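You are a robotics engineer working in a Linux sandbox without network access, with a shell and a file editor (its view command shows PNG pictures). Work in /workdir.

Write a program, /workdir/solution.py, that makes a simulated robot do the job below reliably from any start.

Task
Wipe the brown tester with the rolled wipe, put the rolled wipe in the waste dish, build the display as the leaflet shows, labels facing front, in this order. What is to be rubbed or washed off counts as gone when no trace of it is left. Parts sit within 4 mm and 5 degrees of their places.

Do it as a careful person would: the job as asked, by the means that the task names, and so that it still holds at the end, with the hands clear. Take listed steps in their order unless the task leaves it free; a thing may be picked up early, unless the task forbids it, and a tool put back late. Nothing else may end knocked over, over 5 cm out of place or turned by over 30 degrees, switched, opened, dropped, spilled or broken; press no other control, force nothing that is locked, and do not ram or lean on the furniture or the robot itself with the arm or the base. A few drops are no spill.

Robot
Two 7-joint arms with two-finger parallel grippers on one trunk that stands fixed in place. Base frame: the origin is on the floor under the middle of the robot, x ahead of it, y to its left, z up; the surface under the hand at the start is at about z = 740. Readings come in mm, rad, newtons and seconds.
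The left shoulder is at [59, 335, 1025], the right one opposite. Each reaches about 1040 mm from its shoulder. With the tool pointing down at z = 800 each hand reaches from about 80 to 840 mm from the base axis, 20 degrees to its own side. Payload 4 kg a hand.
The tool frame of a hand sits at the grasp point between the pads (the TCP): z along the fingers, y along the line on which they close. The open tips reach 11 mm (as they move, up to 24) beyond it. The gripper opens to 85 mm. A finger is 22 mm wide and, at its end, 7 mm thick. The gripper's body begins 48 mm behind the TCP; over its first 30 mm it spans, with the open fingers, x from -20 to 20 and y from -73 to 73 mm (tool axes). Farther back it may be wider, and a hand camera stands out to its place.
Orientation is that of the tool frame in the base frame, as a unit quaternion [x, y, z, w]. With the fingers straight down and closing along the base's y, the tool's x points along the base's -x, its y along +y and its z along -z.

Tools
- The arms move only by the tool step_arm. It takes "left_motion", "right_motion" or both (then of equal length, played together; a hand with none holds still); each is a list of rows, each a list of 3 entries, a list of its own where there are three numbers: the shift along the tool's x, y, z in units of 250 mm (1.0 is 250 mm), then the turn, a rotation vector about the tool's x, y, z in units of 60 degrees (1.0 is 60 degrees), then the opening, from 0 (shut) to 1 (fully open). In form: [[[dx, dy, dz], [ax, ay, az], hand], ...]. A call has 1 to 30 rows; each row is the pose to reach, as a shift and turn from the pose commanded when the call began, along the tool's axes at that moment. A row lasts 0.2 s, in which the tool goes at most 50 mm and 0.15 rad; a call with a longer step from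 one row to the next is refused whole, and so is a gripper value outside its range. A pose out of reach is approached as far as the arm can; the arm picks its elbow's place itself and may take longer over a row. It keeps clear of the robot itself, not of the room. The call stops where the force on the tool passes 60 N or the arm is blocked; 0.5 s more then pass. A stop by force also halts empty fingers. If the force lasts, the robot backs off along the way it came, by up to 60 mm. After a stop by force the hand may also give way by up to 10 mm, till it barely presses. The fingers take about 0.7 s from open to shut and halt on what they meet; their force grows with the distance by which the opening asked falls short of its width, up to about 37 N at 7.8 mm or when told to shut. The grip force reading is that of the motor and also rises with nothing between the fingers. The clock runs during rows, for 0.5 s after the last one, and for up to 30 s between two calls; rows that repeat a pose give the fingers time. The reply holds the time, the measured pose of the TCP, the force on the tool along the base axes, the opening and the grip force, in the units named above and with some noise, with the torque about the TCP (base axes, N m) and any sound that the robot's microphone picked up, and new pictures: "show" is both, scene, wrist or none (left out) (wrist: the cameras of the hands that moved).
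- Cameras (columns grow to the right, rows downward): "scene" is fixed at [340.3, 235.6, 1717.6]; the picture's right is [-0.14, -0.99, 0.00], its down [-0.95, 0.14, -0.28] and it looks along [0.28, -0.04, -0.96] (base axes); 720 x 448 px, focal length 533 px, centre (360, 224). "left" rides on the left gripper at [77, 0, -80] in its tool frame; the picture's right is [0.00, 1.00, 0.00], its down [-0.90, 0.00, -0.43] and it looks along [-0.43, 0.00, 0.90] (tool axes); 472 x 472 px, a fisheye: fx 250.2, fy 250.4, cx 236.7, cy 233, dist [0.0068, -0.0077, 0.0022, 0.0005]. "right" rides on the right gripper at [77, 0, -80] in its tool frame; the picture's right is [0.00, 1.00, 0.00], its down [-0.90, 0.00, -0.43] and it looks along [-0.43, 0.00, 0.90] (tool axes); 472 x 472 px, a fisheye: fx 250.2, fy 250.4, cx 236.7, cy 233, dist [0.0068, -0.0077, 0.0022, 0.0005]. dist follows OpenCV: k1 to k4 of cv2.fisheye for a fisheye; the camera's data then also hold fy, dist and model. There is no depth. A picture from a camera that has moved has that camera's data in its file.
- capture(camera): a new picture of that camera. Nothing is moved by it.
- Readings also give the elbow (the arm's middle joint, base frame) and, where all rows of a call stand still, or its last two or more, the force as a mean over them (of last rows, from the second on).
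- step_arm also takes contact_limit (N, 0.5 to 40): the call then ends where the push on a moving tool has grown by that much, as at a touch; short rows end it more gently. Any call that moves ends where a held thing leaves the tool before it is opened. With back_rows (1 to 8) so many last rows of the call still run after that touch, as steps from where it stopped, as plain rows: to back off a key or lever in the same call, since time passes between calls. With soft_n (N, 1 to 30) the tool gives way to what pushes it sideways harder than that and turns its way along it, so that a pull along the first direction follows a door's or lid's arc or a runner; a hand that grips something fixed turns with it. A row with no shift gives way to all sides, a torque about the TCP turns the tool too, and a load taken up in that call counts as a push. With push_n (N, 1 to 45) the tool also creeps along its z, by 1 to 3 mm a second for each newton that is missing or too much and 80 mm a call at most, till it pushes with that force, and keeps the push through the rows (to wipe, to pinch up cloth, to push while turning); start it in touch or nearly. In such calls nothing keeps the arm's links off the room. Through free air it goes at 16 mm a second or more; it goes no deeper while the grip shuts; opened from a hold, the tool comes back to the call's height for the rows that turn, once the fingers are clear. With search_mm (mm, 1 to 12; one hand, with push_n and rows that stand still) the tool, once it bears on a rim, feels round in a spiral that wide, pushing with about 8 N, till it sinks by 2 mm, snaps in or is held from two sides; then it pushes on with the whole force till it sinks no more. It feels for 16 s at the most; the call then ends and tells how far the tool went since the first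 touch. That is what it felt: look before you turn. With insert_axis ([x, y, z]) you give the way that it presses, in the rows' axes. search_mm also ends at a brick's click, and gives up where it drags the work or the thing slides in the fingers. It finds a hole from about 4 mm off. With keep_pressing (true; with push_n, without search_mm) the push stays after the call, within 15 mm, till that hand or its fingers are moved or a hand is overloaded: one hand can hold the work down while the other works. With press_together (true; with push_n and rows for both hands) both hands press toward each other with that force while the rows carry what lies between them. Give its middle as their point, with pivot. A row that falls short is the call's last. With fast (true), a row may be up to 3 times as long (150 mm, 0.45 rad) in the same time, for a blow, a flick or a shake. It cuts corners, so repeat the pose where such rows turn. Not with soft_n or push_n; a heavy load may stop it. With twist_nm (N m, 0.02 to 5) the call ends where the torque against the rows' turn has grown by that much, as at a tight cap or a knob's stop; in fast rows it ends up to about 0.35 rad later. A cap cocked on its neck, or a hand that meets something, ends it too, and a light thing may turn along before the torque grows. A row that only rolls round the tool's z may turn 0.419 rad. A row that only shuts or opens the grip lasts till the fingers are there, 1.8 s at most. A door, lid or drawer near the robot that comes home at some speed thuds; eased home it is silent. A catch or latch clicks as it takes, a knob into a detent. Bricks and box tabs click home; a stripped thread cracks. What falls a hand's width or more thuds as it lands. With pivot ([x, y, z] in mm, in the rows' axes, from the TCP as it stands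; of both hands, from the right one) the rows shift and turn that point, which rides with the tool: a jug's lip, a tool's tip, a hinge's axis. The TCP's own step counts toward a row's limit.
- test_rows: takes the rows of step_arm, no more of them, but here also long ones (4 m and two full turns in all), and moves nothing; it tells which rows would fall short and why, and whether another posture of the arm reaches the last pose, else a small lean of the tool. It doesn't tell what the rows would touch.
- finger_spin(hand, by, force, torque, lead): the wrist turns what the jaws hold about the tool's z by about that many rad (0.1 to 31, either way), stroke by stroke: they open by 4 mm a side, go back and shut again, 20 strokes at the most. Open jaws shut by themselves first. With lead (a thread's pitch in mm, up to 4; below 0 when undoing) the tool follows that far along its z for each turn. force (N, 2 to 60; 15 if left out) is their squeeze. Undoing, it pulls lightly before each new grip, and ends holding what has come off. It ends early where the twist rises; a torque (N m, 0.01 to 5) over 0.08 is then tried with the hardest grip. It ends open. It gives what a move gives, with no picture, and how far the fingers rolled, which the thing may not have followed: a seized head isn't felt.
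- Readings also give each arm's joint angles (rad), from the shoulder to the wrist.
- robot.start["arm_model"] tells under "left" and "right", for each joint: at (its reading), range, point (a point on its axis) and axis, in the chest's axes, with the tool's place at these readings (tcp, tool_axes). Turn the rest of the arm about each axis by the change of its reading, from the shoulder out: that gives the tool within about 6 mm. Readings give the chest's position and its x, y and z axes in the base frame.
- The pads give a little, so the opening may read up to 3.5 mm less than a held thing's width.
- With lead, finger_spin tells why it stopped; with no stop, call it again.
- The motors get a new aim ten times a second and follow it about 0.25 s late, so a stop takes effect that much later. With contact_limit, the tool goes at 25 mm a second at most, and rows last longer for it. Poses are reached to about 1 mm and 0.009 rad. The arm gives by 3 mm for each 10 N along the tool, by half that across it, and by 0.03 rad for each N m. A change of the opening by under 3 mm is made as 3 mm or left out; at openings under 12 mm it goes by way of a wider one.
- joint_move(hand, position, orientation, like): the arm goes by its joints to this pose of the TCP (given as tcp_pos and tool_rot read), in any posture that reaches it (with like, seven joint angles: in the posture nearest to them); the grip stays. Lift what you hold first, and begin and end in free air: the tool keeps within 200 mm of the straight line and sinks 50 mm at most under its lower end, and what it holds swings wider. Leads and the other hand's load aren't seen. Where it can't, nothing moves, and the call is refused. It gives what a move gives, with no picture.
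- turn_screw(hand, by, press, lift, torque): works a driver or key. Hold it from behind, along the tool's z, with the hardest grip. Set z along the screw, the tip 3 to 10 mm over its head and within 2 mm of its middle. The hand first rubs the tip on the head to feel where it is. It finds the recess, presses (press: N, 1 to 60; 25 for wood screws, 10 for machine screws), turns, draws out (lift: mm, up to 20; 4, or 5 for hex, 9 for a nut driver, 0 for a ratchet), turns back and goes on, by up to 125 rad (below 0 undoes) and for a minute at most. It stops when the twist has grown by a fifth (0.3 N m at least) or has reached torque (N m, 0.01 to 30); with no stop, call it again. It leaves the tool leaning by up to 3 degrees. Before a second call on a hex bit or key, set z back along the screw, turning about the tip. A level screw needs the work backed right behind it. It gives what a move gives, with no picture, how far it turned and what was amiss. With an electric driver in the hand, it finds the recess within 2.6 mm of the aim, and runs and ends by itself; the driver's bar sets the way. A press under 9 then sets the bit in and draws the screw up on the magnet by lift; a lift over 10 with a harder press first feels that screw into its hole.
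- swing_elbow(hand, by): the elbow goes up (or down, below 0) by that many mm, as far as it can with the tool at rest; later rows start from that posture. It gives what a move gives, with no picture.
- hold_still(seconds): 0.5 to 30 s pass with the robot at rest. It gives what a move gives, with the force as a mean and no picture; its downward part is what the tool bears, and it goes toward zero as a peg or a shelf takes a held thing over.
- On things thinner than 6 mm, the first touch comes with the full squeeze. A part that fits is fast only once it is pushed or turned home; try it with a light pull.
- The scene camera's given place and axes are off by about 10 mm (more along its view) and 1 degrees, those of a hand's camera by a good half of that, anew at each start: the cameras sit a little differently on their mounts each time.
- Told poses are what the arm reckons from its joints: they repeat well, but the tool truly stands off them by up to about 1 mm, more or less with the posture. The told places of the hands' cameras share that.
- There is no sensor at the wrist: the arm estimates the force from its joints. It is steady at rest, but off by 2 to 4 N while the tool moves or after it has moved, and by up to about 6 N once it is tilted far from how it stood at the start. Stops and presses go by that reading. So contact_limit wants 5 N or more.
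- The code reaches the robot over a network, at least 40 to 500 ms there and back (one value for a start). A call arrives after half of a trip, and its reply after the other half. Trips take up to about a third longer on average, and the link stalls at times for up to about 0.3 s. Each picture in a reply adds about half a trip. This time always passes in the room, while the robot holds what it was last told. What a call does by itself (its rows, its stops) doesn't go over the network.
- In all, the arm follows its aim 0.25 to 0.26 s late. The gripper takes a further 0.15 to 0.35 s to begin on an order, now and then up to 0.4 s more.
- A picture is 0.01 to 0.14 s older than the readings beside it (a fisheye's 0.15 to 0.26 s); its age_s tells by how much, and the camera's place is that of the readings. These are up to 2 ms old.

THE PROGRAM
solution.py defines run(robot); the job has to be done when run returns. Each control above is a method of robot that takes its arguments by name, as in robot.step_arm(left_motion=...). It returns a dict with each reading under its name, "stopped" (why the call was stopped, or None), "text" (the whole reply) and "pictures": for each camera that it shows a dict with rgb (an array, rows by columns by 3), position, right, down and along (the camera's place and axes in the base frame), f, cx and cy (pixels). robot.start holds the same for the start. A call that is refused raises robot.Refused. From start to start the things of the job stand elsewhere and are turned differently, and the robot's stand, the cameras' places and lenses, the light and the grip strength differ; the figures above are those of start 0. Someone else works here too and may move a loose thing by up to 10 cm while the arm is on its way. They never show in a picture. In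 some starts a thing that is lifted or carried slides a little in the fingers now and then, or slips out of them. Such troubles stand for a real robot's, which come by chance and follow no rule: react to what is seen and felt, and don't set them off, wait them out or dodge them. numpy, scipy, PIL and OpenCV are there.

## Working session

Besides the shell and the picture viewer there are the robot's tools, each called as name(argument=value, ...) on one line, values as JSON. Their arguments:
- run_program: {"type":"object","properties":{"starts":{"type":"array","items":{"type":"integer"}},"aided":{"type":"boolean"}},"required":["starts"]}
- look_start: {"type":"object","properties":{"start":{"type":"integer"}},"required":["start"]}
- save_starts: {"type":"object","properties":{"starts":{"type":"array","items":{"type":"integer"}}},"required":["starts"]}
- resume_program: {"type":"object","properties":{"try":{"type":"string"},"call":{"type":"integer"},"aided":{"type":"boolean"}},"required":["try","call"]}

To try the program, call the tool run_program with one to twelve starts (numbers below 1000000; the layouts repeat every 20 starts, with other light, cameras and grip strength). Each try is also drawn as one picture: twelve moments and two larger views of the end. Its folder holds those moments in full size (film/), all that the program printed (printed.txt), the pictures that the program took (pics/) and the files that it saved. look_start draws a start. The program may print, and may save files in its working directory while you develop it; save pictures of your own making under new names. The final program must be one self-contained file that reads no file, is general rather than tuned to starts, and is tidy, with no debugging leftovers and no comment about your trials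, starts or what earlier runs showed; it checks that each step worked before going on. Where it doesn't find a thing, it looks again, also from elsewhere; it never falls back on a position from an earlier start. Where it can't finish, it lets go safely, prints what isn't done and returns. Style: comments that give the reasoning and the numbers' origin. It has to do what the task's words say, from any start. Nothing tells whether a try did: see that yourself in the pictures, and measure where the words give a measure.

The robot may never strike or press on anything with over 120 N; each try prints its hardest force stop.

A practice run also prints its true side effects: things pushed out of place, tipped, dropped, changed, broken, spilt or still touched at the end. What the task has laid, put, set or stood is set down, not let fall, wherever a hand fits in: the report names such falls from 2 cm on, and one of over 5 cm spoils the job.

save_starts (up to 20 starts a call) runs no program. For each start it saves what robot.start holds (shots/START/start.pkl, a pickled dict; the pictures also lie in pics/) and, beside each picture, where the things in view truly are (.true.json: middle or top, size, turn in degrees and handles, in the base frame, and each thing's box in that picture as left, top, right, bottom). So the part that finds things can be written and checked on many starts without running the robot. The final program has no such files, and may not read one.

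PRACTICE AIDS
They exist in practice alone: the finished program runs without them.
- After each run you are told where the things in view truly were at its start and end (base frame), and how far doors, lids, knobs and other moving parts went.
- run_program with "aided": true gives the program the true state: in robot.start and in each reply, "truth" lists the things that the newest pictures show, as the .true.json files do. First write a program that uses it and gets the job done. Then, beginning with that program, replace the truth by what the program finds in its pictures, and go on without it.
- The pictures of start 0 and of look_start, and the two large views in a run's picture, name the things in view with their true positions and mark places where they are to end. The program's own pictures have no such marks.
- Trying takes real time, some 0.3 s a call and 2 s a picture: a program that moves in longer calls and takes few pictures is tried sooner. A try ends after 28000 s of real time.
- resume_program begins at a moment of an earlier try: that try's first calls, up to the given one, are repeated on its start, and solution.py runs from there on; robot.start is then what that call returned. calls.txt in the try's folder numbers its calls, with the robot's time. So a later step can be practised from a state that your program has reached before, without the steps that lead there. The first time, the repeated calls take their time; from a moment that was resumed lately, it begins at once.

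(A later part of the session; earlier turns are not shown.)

```bash
cd /workdir; cat src/a_geometry* src/b_shapes* src/c_vision*
```

```text
import contextlib
import itertools

import cv2
import numpy as np
from scipy import ndimage
from scipy.optimize import least_squares
from scipy.spatial.transform import Rotation

# ---------------------------------------------------------------------------
# Geometry. Lengths are in mm, angles in degrees unless named otherwise.
# ---------------------------------------------------------------------------

X, Y, Z = np.eye(3)
FLAT = X + Y  # multiplying by this drops a vector's height


def unit(v):
    return v / (np.linalg.norm(v, axis=-1, keepdims=True) + 1e-12)


def turn(axis, degrees):
    return spin(np.radians(degrees) * np.asarray(axis, float))


def spin(rotation_vector):
    return Rotation.from_rotvec(rotation_vector).as_matrix()


def rotation_vector(matrix):
    return Rotation.from_matrix(matrix).as_rotvec()


def azimuth(v):
    return np.degrees(np.arctan2(v[..., 1], v[..., 0]))


def wrap(degrees, period=360):
    return (degrees + period / 2) % period - period / 2


class Pose:
    """A rigid frame: origin p, and axes as the columns of R."""

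    def __init__(self, p=(0, 0, 0), R=np.eye(3)):
        self.p, self.R = np.array(p, float), R

    def __mul__(self, other):
        return Pose(self.at(other.p), self.R @ other.R)

    def __add__(self, shift):
        return Pose(self.p + shift, self.R)

    def inverse(self):
        return Pose(-self.p @ self.R, self.R.T)

    def at(self, points):
        return np.asarray(points, float) @ self.R.T + self.p

    def local(self, points):
        return (np.asarray(points, float) - self.p) @ self.R

    def nudged(self, d):
        """Shifted by d[:3] and turned by d[3:] (rad), both in its own axes."""
        return self * Pose(d[:3], spin(d[3:]))

    def offset(self, other):
        """The nudge that leads from this pose to the other."""
        return np.r_[self.local(other.p), rotation_vector(self.R.T @ other.R)]

    def turned(self, R, about=None):
        about = self.p if about is None else about
        return Pose(about + R @ (self.p - about), R @ self.R)

    def toward(self, other, share):
        return self.nudged(self.offset(other) * share)

    @property
    def yaw(self):
        return azimuth(self.R[:, 0])

    @property
    def tilt(self):
        return np.degrees(np.arccos(np.clip(self.R[2, 2], -1, 1)))


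def standing(x, y, z, yaw):
    return Pose((x, y, z), turn(Z, yaw))


def box(x, y, z):
    """A box from three ranges; a single number r stands for -r to r."""
    return np.array([(-r, r) if np.isscalar(r) else r for r in (x, y, z)], float).T


def level_grid(x, y, z):
    """Points a mm apart, from -x to x and from -y to y, at height z."""
    return np.stack(np.broadcast_arrays(np.arange(-x, x + 1)[:, None], np.arange(-y, y + 1), z), -1)


def in_sight(eye, points, solids):
    """Which points no solid hides from the eye. A solid is a pose with its boxes."""
    free = np.ones(len(points), bool)
    for pose, boxes in solids:
        origin = pose.local(eye)
        ray = pose.local(points) - origin + 1e-9
        for low, high in boxes:
            a, b = (low - origin) / ray, (high - origin) / ray
            enter, leave = np.minimum(a, b).max(-1), np.maximum(a, b).min(-1)
            free &= (enter > leave) | (enter < 0) | (enter > 1)
    return free


def blocks(solids):
    """The solids' boxes as arrays of middles, of axes (as rows) and of half sizes."""
    found = [(pose.at((low + high) / 2), pose.R.T, (high - low) / 2) for pose, boxes in solids for low, high in boxes]
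    return map(np.array, zip(*found))


def clearance(poses, body, solids, enough=40):
    """For each pose, how near the body (solids that ride on the pose) comes to the other solids.

    Two boxes are at least as far apart as their shadows on any line. The lines
    tried are those of the separating axis theorem, so no thin plate is missed.
    """
    (middles, axes, halves), (centres, other_axes, other_halves) = blocks(body), blocks(solids)
    turns = np.array([pose.R.T for pose in poses])
    middles, axes = np.array([pose.p for pose in poses])[:, None] + middles @ turns, axes @ turns[:, None]
    arms, other_arms = axes * halves[..., None], other_axes * other_halves[..., None]
    extent = np.abs(arms).sum(-2)[:, :, None] + np.abs(other_arms).sum(-2)
    n, a, b = (np.abs(middles[:, :, None] - centres) < extent + enough).all(-1).nonzero()
    u, v = axes[n, a], other_axes[b]
    lines = np.concatenate([u, v, unit(np.cross(u[:, :, None], v[:, None])).reshape(-1, 9, 3)], 1)
    vectors = np.concatenate([(middles[n, a] - centres[b])[:, None], arms[n, a], other_arms[b]], 1)
    shadows = np.abs(lines @ vectors.transpose(0, 2, 1))
    gaps = np.full(len(poses), float(enough))
    np.minimum.at(gaps, n, (shadows[..., 0] - shadows[..., 1:].sum(-1)).max(1))
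    return gaps


# ---------------------------------------------------------------------------
# The shapes of the things, measured in calibrated pictures. Each has its
# origin under its middle, z up, its width along x and its front toward -y.
# ---------------------------------------------------------------------------

def along_loop(corners, spacing):
    """Points, tangents and outward normals along an anticlockwise polygon."""
    parts = []
    for a, b in zip(corners, np.roll(corners, -1, 0)):
        count = int(np.linalg.norm(b - a) / spacing + 0.4)
        tangent = unit(b - a)
        parts += [(a + (b - a) * (k + 0.5) / count, tangent, tangent[::-1] * (1, -1)) for k in range(count)]
    return np.array(parts).transpose(1, 0, 2)


def rim(x, y, z, width, depth, corner=0, hole=False, spacing=5):
    """The straight sides of a level rectangle, less its rounded corners."""
    half = np.array([width, depth]) / 2
    points, tangents, outward = along_loop(half * [(-1, -1), (1, -1), (1, 1), (-1, 1)], spacing)
    straight = np.abs(points * tangents).sum(1) < np.abs(tangents) @ half - corner
    flat = np.stack([points + (x, y), tangents, -outward if hole else outward])[:, straight]
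    edges = np.pad(flat, ((0, 0), (0, 0), (0, 1)))
    edges[0, :, 2] = z
    return edges


class Rims:
    """A thing that is known by the rims of its level faces."""

    def __init__(self, rims, boxes, shade, hiders=()):
        self.edges, self.boxes, self.shade, self.hiders = np.concatenate(rims, 1), boxes, shade, hiders

    def outline(self, eye):
        return self.edges

    def level_edges(self):
        return self.edges[0, ::2], self.edges[2, ::2]


class Plate:
    """A flat part, from its outline (x, z) and its thickness.

    A dark part (one with a `shade`) shows best by its silhouette. Bare wood has the
    colour of what lies behind it, and shows by the creases between its faces too.
    """

    def __init__(self, corners, thickness, boxes, shade):
        self.thickness, self.boxes, self.shade, self.hiders = thickness, boxes, shade, ()
        self.edges = np.insert(along_loop(np.array(corners, float), 4), 1, 0, axis=2)

    def outline(self, eye):
        points, tangents, outward = self.edges
        parts = []
        for face in (Y, -Y):
            edge = points + face * self.thickness / 2
            wide, narrow = (eye - edge) @ face > 0, ((eye - edge) * outward).sum(1) > 0
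            shows = wide | narrow if self.shade is None else wide != narrow
            parts.append(np.stack([edge, tangents, outward + face])[:, shows])
        return np.concatenate(parts, 1)

    def level_edges(self):
        top = self.edges[0, self.edges[2, :, 2] > 0.99]
        top = top[(top[:, 2, None] == top[:, 2]).sum(1) > 2][::2]  # not the floors of notches
        sides = np.repeat([Y, -Y], len(top), 0)
        return np.tile(top, (2, 1)) + sides * self.thickness / 2, sides


class Oval:
    """A bottle: rows of height, half width and half depth of its oval sections."""

    def __init__(self, rows, squareness, boxes, shade=None):
        self.rows, self.power, self.boxes, self.shade, self.hiders = np.array(rows, float), squareness, boxes, shade, ()
        self.height = self.rows[-1, 0]
        levels = np.unique(np.r_[self.rows[:, 0], np.arange(2, self.height, 3)])
        self.skin = self.surface(levels[:, None], np.arange(0, 360, 7.5))
        around = np.roll(self.skin, -1, 1) - np.roll(self.skin, 1, 1)
        self.normals = unit(np.cross(around, np.gradient(self.skin, axis=0)))
        self.normals[0], self.normals[-1] = -Z, Z

    def halves(self, z):
        return [np.interp(z, self.rows[:, 0], self.rows[:, k]) for k in (1, 2)]

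    def surface(self, z, degrees):
        (a, b), c, s = self.halves(z), np.cos(np.radians(degrees)), np.sin(np.radians(degrees))
        radius = (np.abs(c) ** self.power + np.abs(s) ** self.power) ** (-1 / self.power)
        return np.stack(np.broadcast_arrays(a * radius * c, b * radius * s, z), -1)

    def outline(self, eye):
        """The outline runs where the skin turns away from the eye."""
        facing = (unit(eye - self.skin) * self.normals).sum(-1)
        grid = np.concatenate([self.skin, self.normals, facing[..., None]], -1)
        pairs = np.concatenate([np.stack([grid, np.roll(grid, 1, 1)]).reshape(2, -1, 7),
                                np.stack([grid[:-1], grid[1:]]).reshape(2, -1, 7)], 1)
        a, b = pairs[:, pairs[0, :, 6] * pairs[1, :, 6] < 0]
        crossing = a + (b - a) * (a[:, 6] / (a[:, 6] - b[:, 6]))[:, None]
        points, normals = crossing[:, :3], crossing[:, 3:6]
        ahead = points[:, None] + unit(eye - points)[:, None] * np.arange(4, 130, 5)[:, None]
        width, depth = self.halves(ahead[..., 2])
        inside = np.abs(ahead[..., 0] / width) ** self.power + np.abs(ahead[..., 1] / depth) ** self.power < 0.9
        clear = ~(inside & (ahead[..., 2] > 0) & (ahead[..., 2] < self.height)).any(1)
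        return np.stack([points, unit(np.cross(normals, eye - points)), normals])[:, clear]

    def level_edges(self):
        ring = self.surface(self.height - 4, np.arange(0, 360, 10))
        return ring, np.cross(np.roll(ring, -1, 0) - np.roll(ring, 1, 0), Z)


def hand_boxes(opening):
    """The hand's bulk in tool axes; the fingers swing forward as they shut."""
    g = opening / 2
    tip = 24 - 13 * (g / 42.5) ** 2.5
    finger = [((g, g + 9), 11, (tip - 12, tip)), ((g, g + 15), 11, (tip - 38, tip - 12)),
              ((g, g + 18), 14, (tip - 45, tip - 33)), ((min(g, 8 + g / 2), g + 32), 20, (-48, tip - 42))]
    return ([box(x, sorted((s * y[0], s * y[1])), z) for y, x, z in finger for s in (1, -1)]
            + [box(20, 64 + g / 4, (-100, -48)), box(40, 42, (-150, -98))])


# Behind the palm: the wrist, the hand camera, the plug opposite to it, and the arm's own camera.
WRIST_BOXES = [box(46, 46, (-350, -150)), box((40, 101), 20, (-130, -79)), box((-58, -28), 20, (-123, -83)),
               box((40, 86), 45, (-182, -132))]

TABLE, TRAY = 740, 748  # the tray and the parts' board are 8 mm thick
DECK, STEP = 21, 46  # heights of the base's deck and of its back row's step
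SLOT_X = 108
POCKETS = {"pink": (-64, 24), "teal": (0, 24), "orange": (64, 24), "brown": (-45, -24), "grey": (45, -24)}
RED, GREEN, BLUE = np.eye(3)

# The base's lit wood is redder than the table and than its own shaded hollows.
BASE = Rims([rim(0, 0, DECK, 248, 144, 5), rim(0, 24, STEP, 196.2, 46, 5)]
            + [rim(s * SLOT_X, 0, DECK, 7.1, 126, 1, True, 4) for s in (1, -1)]
            + [rim(x, y, *((STEP, 55.6, 38.5) if y > 0 else (DECK, 64.2, 40.3)), 6, True) for x, y in POCKETS.values()],
            [box(124, 72, (0, DECK)), box(98, (1, 47), (0, STEP))], RED,
            hiders=[box(97.5, (1.5, 46.5), (0, STEP - 0.5))])

TALL = Oval([(0, 22, 14.2), (4, 24.1, 15.8), (20, 24.9, 16.3), (75, 25, 16), (88, 23.5, 15.8), (100, 20.3, 13.6),
             (110, 16.9, 11.7), (118, 15.4, 9.8), (134, 14.4, 9.6), (141, 14.1, 9.8), (144, 12.5, 8.5)], 2.75,
            [box(25, 16.5, (0, 100)), box(20, 13.5, (100, 116)), box(15, 11, (116, 144))])
SHORT = Oval([(0, 26.6, 15.6), (4, 28.5, 16.6), (20, 28.8, 16.9), (35, 27.7, 16.4), (50, 26.4, 15.3), (63, 25, 15.1),
              (75, 26.2, 15.5), (85, 27, 16.3), (100, 27.4, 15.4), (108, 25.9, 15.1), (113, 21.4, 13), (116, 11.6, 6.7)],
             2.65, [box(29, 17, (0, 116))])
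CHEEK = Plate([(-62, 0), (62, 0), (62, 125), (54.5, 125), (54.5, 99), (49.5, 99), (49.5, 125), (35, 125),
               (-30, 45), (-49.5, 45), (-49.5, 25), (-54.5, 25), (-54.5, 45), (-62, 45)], 6,
              [box((-62, -30), 3, (0, 45)), box((-30, 2), 3, (0, 85)), box((2, 62), 3, (0, 125))], None)
HEADER = Plate([(-122, 0), (122, 0), (122, 115), (-122, 115)], 4, [box(122, 2, (0, 115))], -RED)
RAIL = Plate([(-122, 0), (122, 0), (122, 32), (-122, 32)], 4, [box(122, 2, (0, 32))], -RED)
DISH = Rims([rim(0, 0, 26.5, 159, 68.5, 12)], [box(80, 35, (0, 28))], None)
WIPE = Rims([rim(0, 0, 10, 105, 25, 0, spacing=3)], [box(53, 14, (-35, 20))], BLUE)  # lifted, its ends hang down


class Seat:
    """Where a thing is to stand.

    `rims` are the heights over that place at which it can catch on the way in,
    and `hover` is where it is held while its place in the fingers is measured.
    """

    def __init__(self, pose, rims=(0,), hover=(0, 0, 30)):
        self.pose, self.rims, self.hover = pose, rims, hover

    def on(self, frame):
        return Seat(frame * self.pose, self.rims, self.hover)


# The leaflet's steps, in the base's axes. Header and rail first enter the cheeks' notches, and then
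# their own notches take the cheeks. Parts hover clear of what is built before them: the cheeks over
# the step, the back row before its neighbours, the front row over the rail.
SEATS = {"first cheek": Seat(standing(SLOT_X, 0, 9.3, 90), (12,), (0, 0, 40)),
         "second cheek": Seat(standing(-SLOT_X, 0, 9.3, 90), (12,), (0, 0, 40)),
         "header": Seat(standing(0, 52, 98.5, 0), (27, 10), (0, 0, 46)),
         "rail": Seat(standing(0, -52, 26, 0), (21, 8), (0, 0, 40)),
         **{name: Seat(standing(x, y, STEP - 7, 0), (7,), (0, -45, 24)) for name, (x, y) in POCKETS.items() if y > 0},
         **{name: Seat(standing(x, y, DECK - 7, 0), (7,), (0, 0, 48)) for name, (x, y) in POCKETS.items() if y < 0}}


# ---------------------------------------------------------------------------
# Vision: known shapes are fitted to the edges in the hand cameras' pictures.
# ---------------------------------------------------------------------------

def in_disc(pixels):
    """Which pixels lie in the picture and in the fisheye's lit disc, which has a radius of 255 px."""
    return (np.abs(pixels - 236).max(-1) < 230) & (np.linalg.norm(pixels - 236, axis=-1) < 245)


class View:
    """One picture of a hand camera. `mounts` holds each camera's correction."""

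    def __init__(self, hand, picture, solids, mounts):
        self.hand, self.lens, self.solids, self.mounts = hand, picture, solids, mounts
        self.image = cv2.GaussianBlur(picture["rgb"].astype(np.float32), (0, 0), 0.7)
        axes = np.array([picture[k] for k in ("right", "down", "along")], float).T
        self.told = Pose(picture["position"], Rotation.from_matrix(axes).as_matrix())

    @property
    def camera(self):
        return self.told * self.mounts[self.hand]

    def project(self, points):
        """OpenCV's fisheye model."""
        c, lens = self.camera.local(points), self.lens
        radius = np.hypot(c[..., 0], c[..., 1]) + 1e-9
        angle = np.arctan2(radius, c[..., 2])
        bent = angle * np.polyval([*lens["dist"][::-1], 1], np.minimum(angle, 1.3) ** 2)
        return c[..., :2] * (bent / radius)[..., None] * (lens["f"], lens["fy"]) + (lens["cx"], lens["cy"])

    def colours(self, pixels):
        flat = pixels.reshape(len(pixels), -1, 2).astype(np.float32)
        seen = cv2.remap(self.image, flat, None, cv2.INTER_LINEAR, borderMode=cv2.BORDER_REPLICATE)
        return seen.reshape(*pixels.shape[:-1], 3)

    def sees(self, points, solids=()):
        """Which points lie in the picture with nothing in between."""
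        free = in_disc(self.project(points))
        free[free] = in_sight(self.camera.p, points[free], [*self.solids, *solids])
        return free


def contrast(before, after, shade):
    """Edge strength: the change of colour, relative to the brightness there.

    Where the shape's colour tells which way the change must go (`shade`, from
    outside to inside), edges that go the other way don't count.
    """
    step = before - after
    size = np.linalg.norm(step, axis=-1) / 1.7 if shade is None else np.maximum(step @ shade, 0)
    return size, size / ((before + after).mean(-1) / 2 + 20)


def edge_offsets(view, pixels, normals, shade, window):
    """Distance in px to the likeliest edge along each normal, and its credit (0 to 1)."""
    steps = np.arange(-2 * window - 2, 2 * window + 2.1, 0.5)
    along = normals[:, ::-1] * (1, -1)
    grid = (pixels[:, None, None] + steps[:, None, None] * normals[:, None, None]
            + np.array([-1.5, 0, 1.5])[:, None] * along[:, None, None])
    line = view.colours(grid).mean(2)
    size, strength = contrast(line[:, :-2], line[:, 2:], shade)
    left, middle, right = size[:, :-2], size[:, 1:-1], size[:, 2:]
    place = steps[2:-2] + 0.25 * (right - left) / np.maximum(2 * middle - left - right, 1e-3)
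    # Grain gives strengths of about 0.015, faint real edges about 0.05.
    credit = strength[:, 1:-1] ** 2 / (strength[:, 1:-1] ** 2 + 0.05 ** 2)
    credit *= (middle >= left) & (middle > right)
    best = (credit * np.exp(-0.5 * np.minimum(place / window, 9) ** 2)).argmax(1)
    rows = np.arange(len(best))
    return place[rows, best], credit[rows, best]


def measure(shape, pose, view, solids, window):
    """For each visible outline point: its edge's offset, credit and slope by the pose."""
    points, tangents, outward = shape.outline(pose.local(view.camera.p))
    seen = view.sees(pose.at(points), [*solids, (pose, shape.hiders)])
    if isinstance(shape, Plate) and abs(pose.p[2] - TRAY) < 1.4:
        seen &= points[:, 2] > 1  # its holder on the parts' board hides the lower edge
    if not seen.any():
        return np.zeros(0), np.zeros(0), np.zeros((0, 6))
    points, tangents, outward = points[seen], tangents[seen], outward[seen]
    pixels = view.project(pose.at(points))
    slopes = (view.project(pose.at(points[:, None] + 0.1 * np.eye(3))) - pixels[:, None]) / 0.1
    normals = unit(np.einsum("ni,nij->nj", tangents, slopes))[:, ::-1] * (1, -1)
    pull = np.einsum("nij,nj->ni", slopes, normals)
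    sign = np.where((pull * outward).sum(1) < 0, -1, 1)[:, None]
    offsets, credit = edge_offsets(view, pixels, normals * sign, shape.shade, window)
    return offsets, credit, np.hstack([pull, np.cross(points, pull)]) * sign


class Fit:
    """A shape's pose, refined on the pictures' edges within a given spread.

    `spread` is how far each of the six coordinates may differ from the guess
    (mm, then degrees; about the shape's own axes). `support` is the share of
    the visible outline that lies on an edge, `count` the number of its points.
    """

    def __init__(self, shape, guess, views, spread, solids=(), windows=(4, 3, 2, 1.5, 1, 1)):
        prior = np.diag(np.r_[spread[:3], np.radians(spread[3:])] ** -2.0)
        self.pose = guess
        for window in windows:
            found = [measure(shape, self.pose, view, solids, window) for view in views]
            offsets, credit, slopes = (np.concatenate(part) for part in zip(*found))
            step = np.zeros(6)
            for _ in range(4):
                misses = offsets - slopes @ step
                weights = credit / (1 + (2 * misses / window) ** 2) / window ** 2
                self.information = slopes.T @ (slopes * weights[:, None])
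                step = np.linalg.solve(self.information + prior,
                                       slopes.T @ (weights * offsets) - prior @ guess.offset(self.pose))
            self.pose = self.pose.nudged(step)
        self.count = len(offsets)
        self.support = (credit * np.exp(-0.5 * misses ** 2)).sum() / max(self.count, 1)


def search(shape, views, centre, reach, yaws, keep, solids=(), cell=2.0):
    """The `keep` best upright poses within `reach` (x, y) of centre, with their scores.

    The pictures are laid onto the planes of the shape's level edges. There an
    edge looks the same from everywhere, so the evidence of all pictures can be
    added up and the shape's edges slid over it.
    """
    points, outward = shape.level_edges()
    rim = int(np.linalg.norm(points[:, :2], axis=1).max() / cell) + 2
    nx, ny = (int(r / cell) for r in reach)
    xs, ys = (c + cell * np.arange(-n - rim, n + rim + 1) for c, n in zip(centre, (nx, ny)))
    bins = 24
    evidence = {}
    for height in np.unique(points[:, 2]):
        plane = np.stack(np.broadcast_arrays(xs[:, None], ys, centre[2] + height), -1)
        total, looks = np.zeros((bins, len(xs), len(ys)), np.float32), 1.0
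        for view in views:
            seen = view.sees(plane[::4, ::4], solids).repeat(4, 0).repeat(4, 1)[:len(xs), :len(ys)]
            if seen.any():
                laid = cv2.GaussianBlur(view.colours(view.project(plane)), (0, 0), 0.6)
                gx, gy = (np.gradient(laid, axis=k) / (laid.mean(-1, keepdims=True) + 20) for k in (0, 1))
                mix = np.eye(3) / 1.7 if shape.shade is None else -np.array([shape.shade]).T
                gx, gy = (gx @ mix).astype(np.float32), (gy @ mix).astype(np.float32)
                energy = (gx ** 2 + gy ** 2).sum(-1) + 1e-9
                credit = seen * energy / (energy + 0.05 ** 2)
                for k, a in enumerate(np.arange(bins) * 2 * np.pi / bins):
                    part = gx * np.float32(np.cos(a)) + gy * np.float32(np.sin(a))
                    part = part if shape.shade is None else np.maximum(part, 0)
                    total[k] += credit * (((part ** 2).sum(-1) / energy) ** 4 - 0.15)
                looks = looks + seen
        evidence[height] = total / np.float32(looks)
    scores = np.zeros((len(yaws), 2 * nx + 1, 2 * ny + 1), np.float32)
    for score, yaw in zip(scores, yaws):
        cells = np.round(points @ turn(Z, yaw).T / cell).astype(int) + rim
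        facing = np.round((azimuth(outward) + yaw) * bins / 360).astype(int) % bins
        for (i, j, _), k, height in zip(cells, facing, points[:, 2]):
            score += evidence[height][k, i:i + 2 * nx + 1, j:j + 2 * ny + 1]
    best = scores.max(0) / len(points)
    peaks = np.argwhere(best == ndimage.maximum_filter(best, int(20 / cell) | 1))
    peaks = sorted(map(tuple, peaks), key=lambda ij: -best[ij])[:keep]
    return [(standing(xs[i + rim], ys[j + rim], centre[2], yaws[scores[:, i, j].argmax()]), best[i, j])
            for i, j in peaks]


def calibrate(views, guess):
    """How one camera sits on its hand, and where that arm sees the base.

    Each picture of the base tells where the camera was relative to it. With
    the hand turned several ways, only one mount makes all of them agree.
    """
    sightings = []
    for view in views:
        start = search(BASE, [view], guess.p, (26, 26), guess.yaw + np.arange(-4, 5), 1)[0][0]
        fit = Fit(BASE, start, [view], (10, 10, 10, 2, 2, 2))
        if fit.count > 350 and fit.support > 0.6:
            # The arm's own reckoning is off by some tenths of a mm with each posture.
            noise = np.linalg.inv(fit.information) + np.diag([0.2, 0.2, 0.2, 0.0005, 0.0005, 0.0005]) ** 2
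            sightings.append((view.told, view.camera.inverse() * fit.pose, np.linalg.inv(np.linalg.cholesky(noise))))

    def unpack(d):
        return Pose().nudged(d[:6]), guess.nudged(np.r_[d[6:8], 0, 0, 0, d[8]])

    def misses(d):
        mount, base = unpack(d)
        errors = [weight @ base.offset(told * mount * seen) for told, seen, weight in sightings]
        return np.concatenate([*errors, d[:6] / [8, 8, 8, 0.02, 0.02, 0.02], d[6:] / 100])

    solved = least_squares(misses, np.zeros(9), loss="soft_l1", f_scale=2, x_scale="jac")
    return *unpack(solved.x), len(sightings)


def skin_colour(shape, pose, view, heights, angles, solids):
    """The mean colour of a patch of a bottle, and how well the picture shows it (0 to 1)."""
    z, a = np.array(heights, float)[:, None], np.array(angles, float)
    points = shape.surface(z, a)
    normals = unit(np.cross(shape.surface(z, a + 1) - points, points - shape.surface(z - 1, a)))
    eye = pose.local(view.camera.p) - points
    facing = (unit(eye) * normals).sum(-1) * view.sees(pose.at(points), solids)
    sharpness = np.clip(facing * 250 / np.linalg.norm(eye, axis=-1), 0, 1) * (facing > 0.2)
    weights = sharpness[..., None] + 1e-9
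    return (view.colours(view.project(pose.at(points))) * weights).sum((0, 1)) / weights.sum(), sharpness.mean()


def likeness(view, colour):
    """For each pixel, how much it speaks for a colour (0 to 1). Hues that the picture is full of say little."""
    def bins(colours):
        red, green, blue = np.moveaxis(np.log(colours + 4), -1, 0)
        axes = (32 + (red - green) / 0.03, 32 + (blue - green) / 0.03, green / 0.15)
        return tuple(np.clip(axis, 0, 63).astype(int) for axis in axes)

    def density(colours, blur):
        counts = np.zeros((64, 64, 40))
        np.add.at(counts, bins(colours), 1)
        return ndimage.gaussian_filter(counts / counts.sum(), blur)

    hue_blur = 1 + 3 * np.ptp(np.log(colour))  # the stronger a hue, the more it changes with the light
    own = density(colour, (hue_blur, hue_blur, 3))
    return (own / (own + density(view.image, 1) + 1e-4))[bins(view.image)]


def tumbled(shape, colours, label_top, views, centre, reach):
    """The pose of a bottle that lies or leans within `reach` of centre, as a list of one or none.

    Random poses that rest on the table, or on something low, are rated by how much of the
    body's colour and of the cap's (which a paper label has too) they cover in the pictures.
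    The best are varied, less and less.
    """
    z, angles = np.linspace(4, shape.height - 4, 10)[:, None], np.arange(0, 360, 30)
    on_label = (z > 10) & (z < label_top) & (np.abs(angles % 180 - 90) < 44)
    parts = (on_label | (z > shape.height - 23)).ravel().astype(int)
    points = shape.surface(z, angles).reshape(-1, 3) - shape.height / 2 * Z
    normals = unit(points * (1, 2.5, 0))
    gains = [np.stack([likeness(view, colour) - 0.25 for colour in colours]) for view in views]
    chance = np.random.default_rng(0)
    low, high = (centre[0] - reach, centre[1] - reach, TABLE), (centre[0] + reach, centre[1] + reach, TABLE + DECK)
    places, turns = chance.uniform(low, high, (12000, 3)), Rotation.from_quat(chance.normal(size=(12000, 4)))
    for size in 0.8 ** np.arange(14):
        axes = turns.as_matrix().transpose(0, 2, 1)
        middles, covered = places - (points @ axes)[..., 2].min(1, keepdims=True) * Z, 0
        for view, gain in zip(views, gains):
            pixels = view.project(middles[:, None] + points @ axes)
            columns, rows = np.clip(pixels.round().astype(int), 0, 471).transpose(2, 0, 1)
            facing = np.einsum("nki,ni->nk", normals @ axes, unit(view.camera.p - middles))
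            covered += (np.maximum(facing, 0) * in_disc(pixels) * gain[parts, rows, columns]) @ np.eye(2)[parts]
        scores = np.sqrt(np.maximum(covered, 0)).sum(1) + 0.01 * covered.sum(1)
        best = np.argsort(-scores)[:150].repeat(10)
        places = np.clip(places[best] + chance.normal(0, 12 * size, (1500, 3)), low, high)
        turns = turns[best] * Rotation.from_rotvec(chance.normal(0, size, (1500, 3)) * (0.5, 0.5, 1))
    # In three pictures a fallen tester scores 9 or more, and the best of other places about 6.
    return [Pose(middles[best[0]], axes[best[0]].T) * Pose(-shape.height / 2 * Z)] if scores.max() > 7 else []
```

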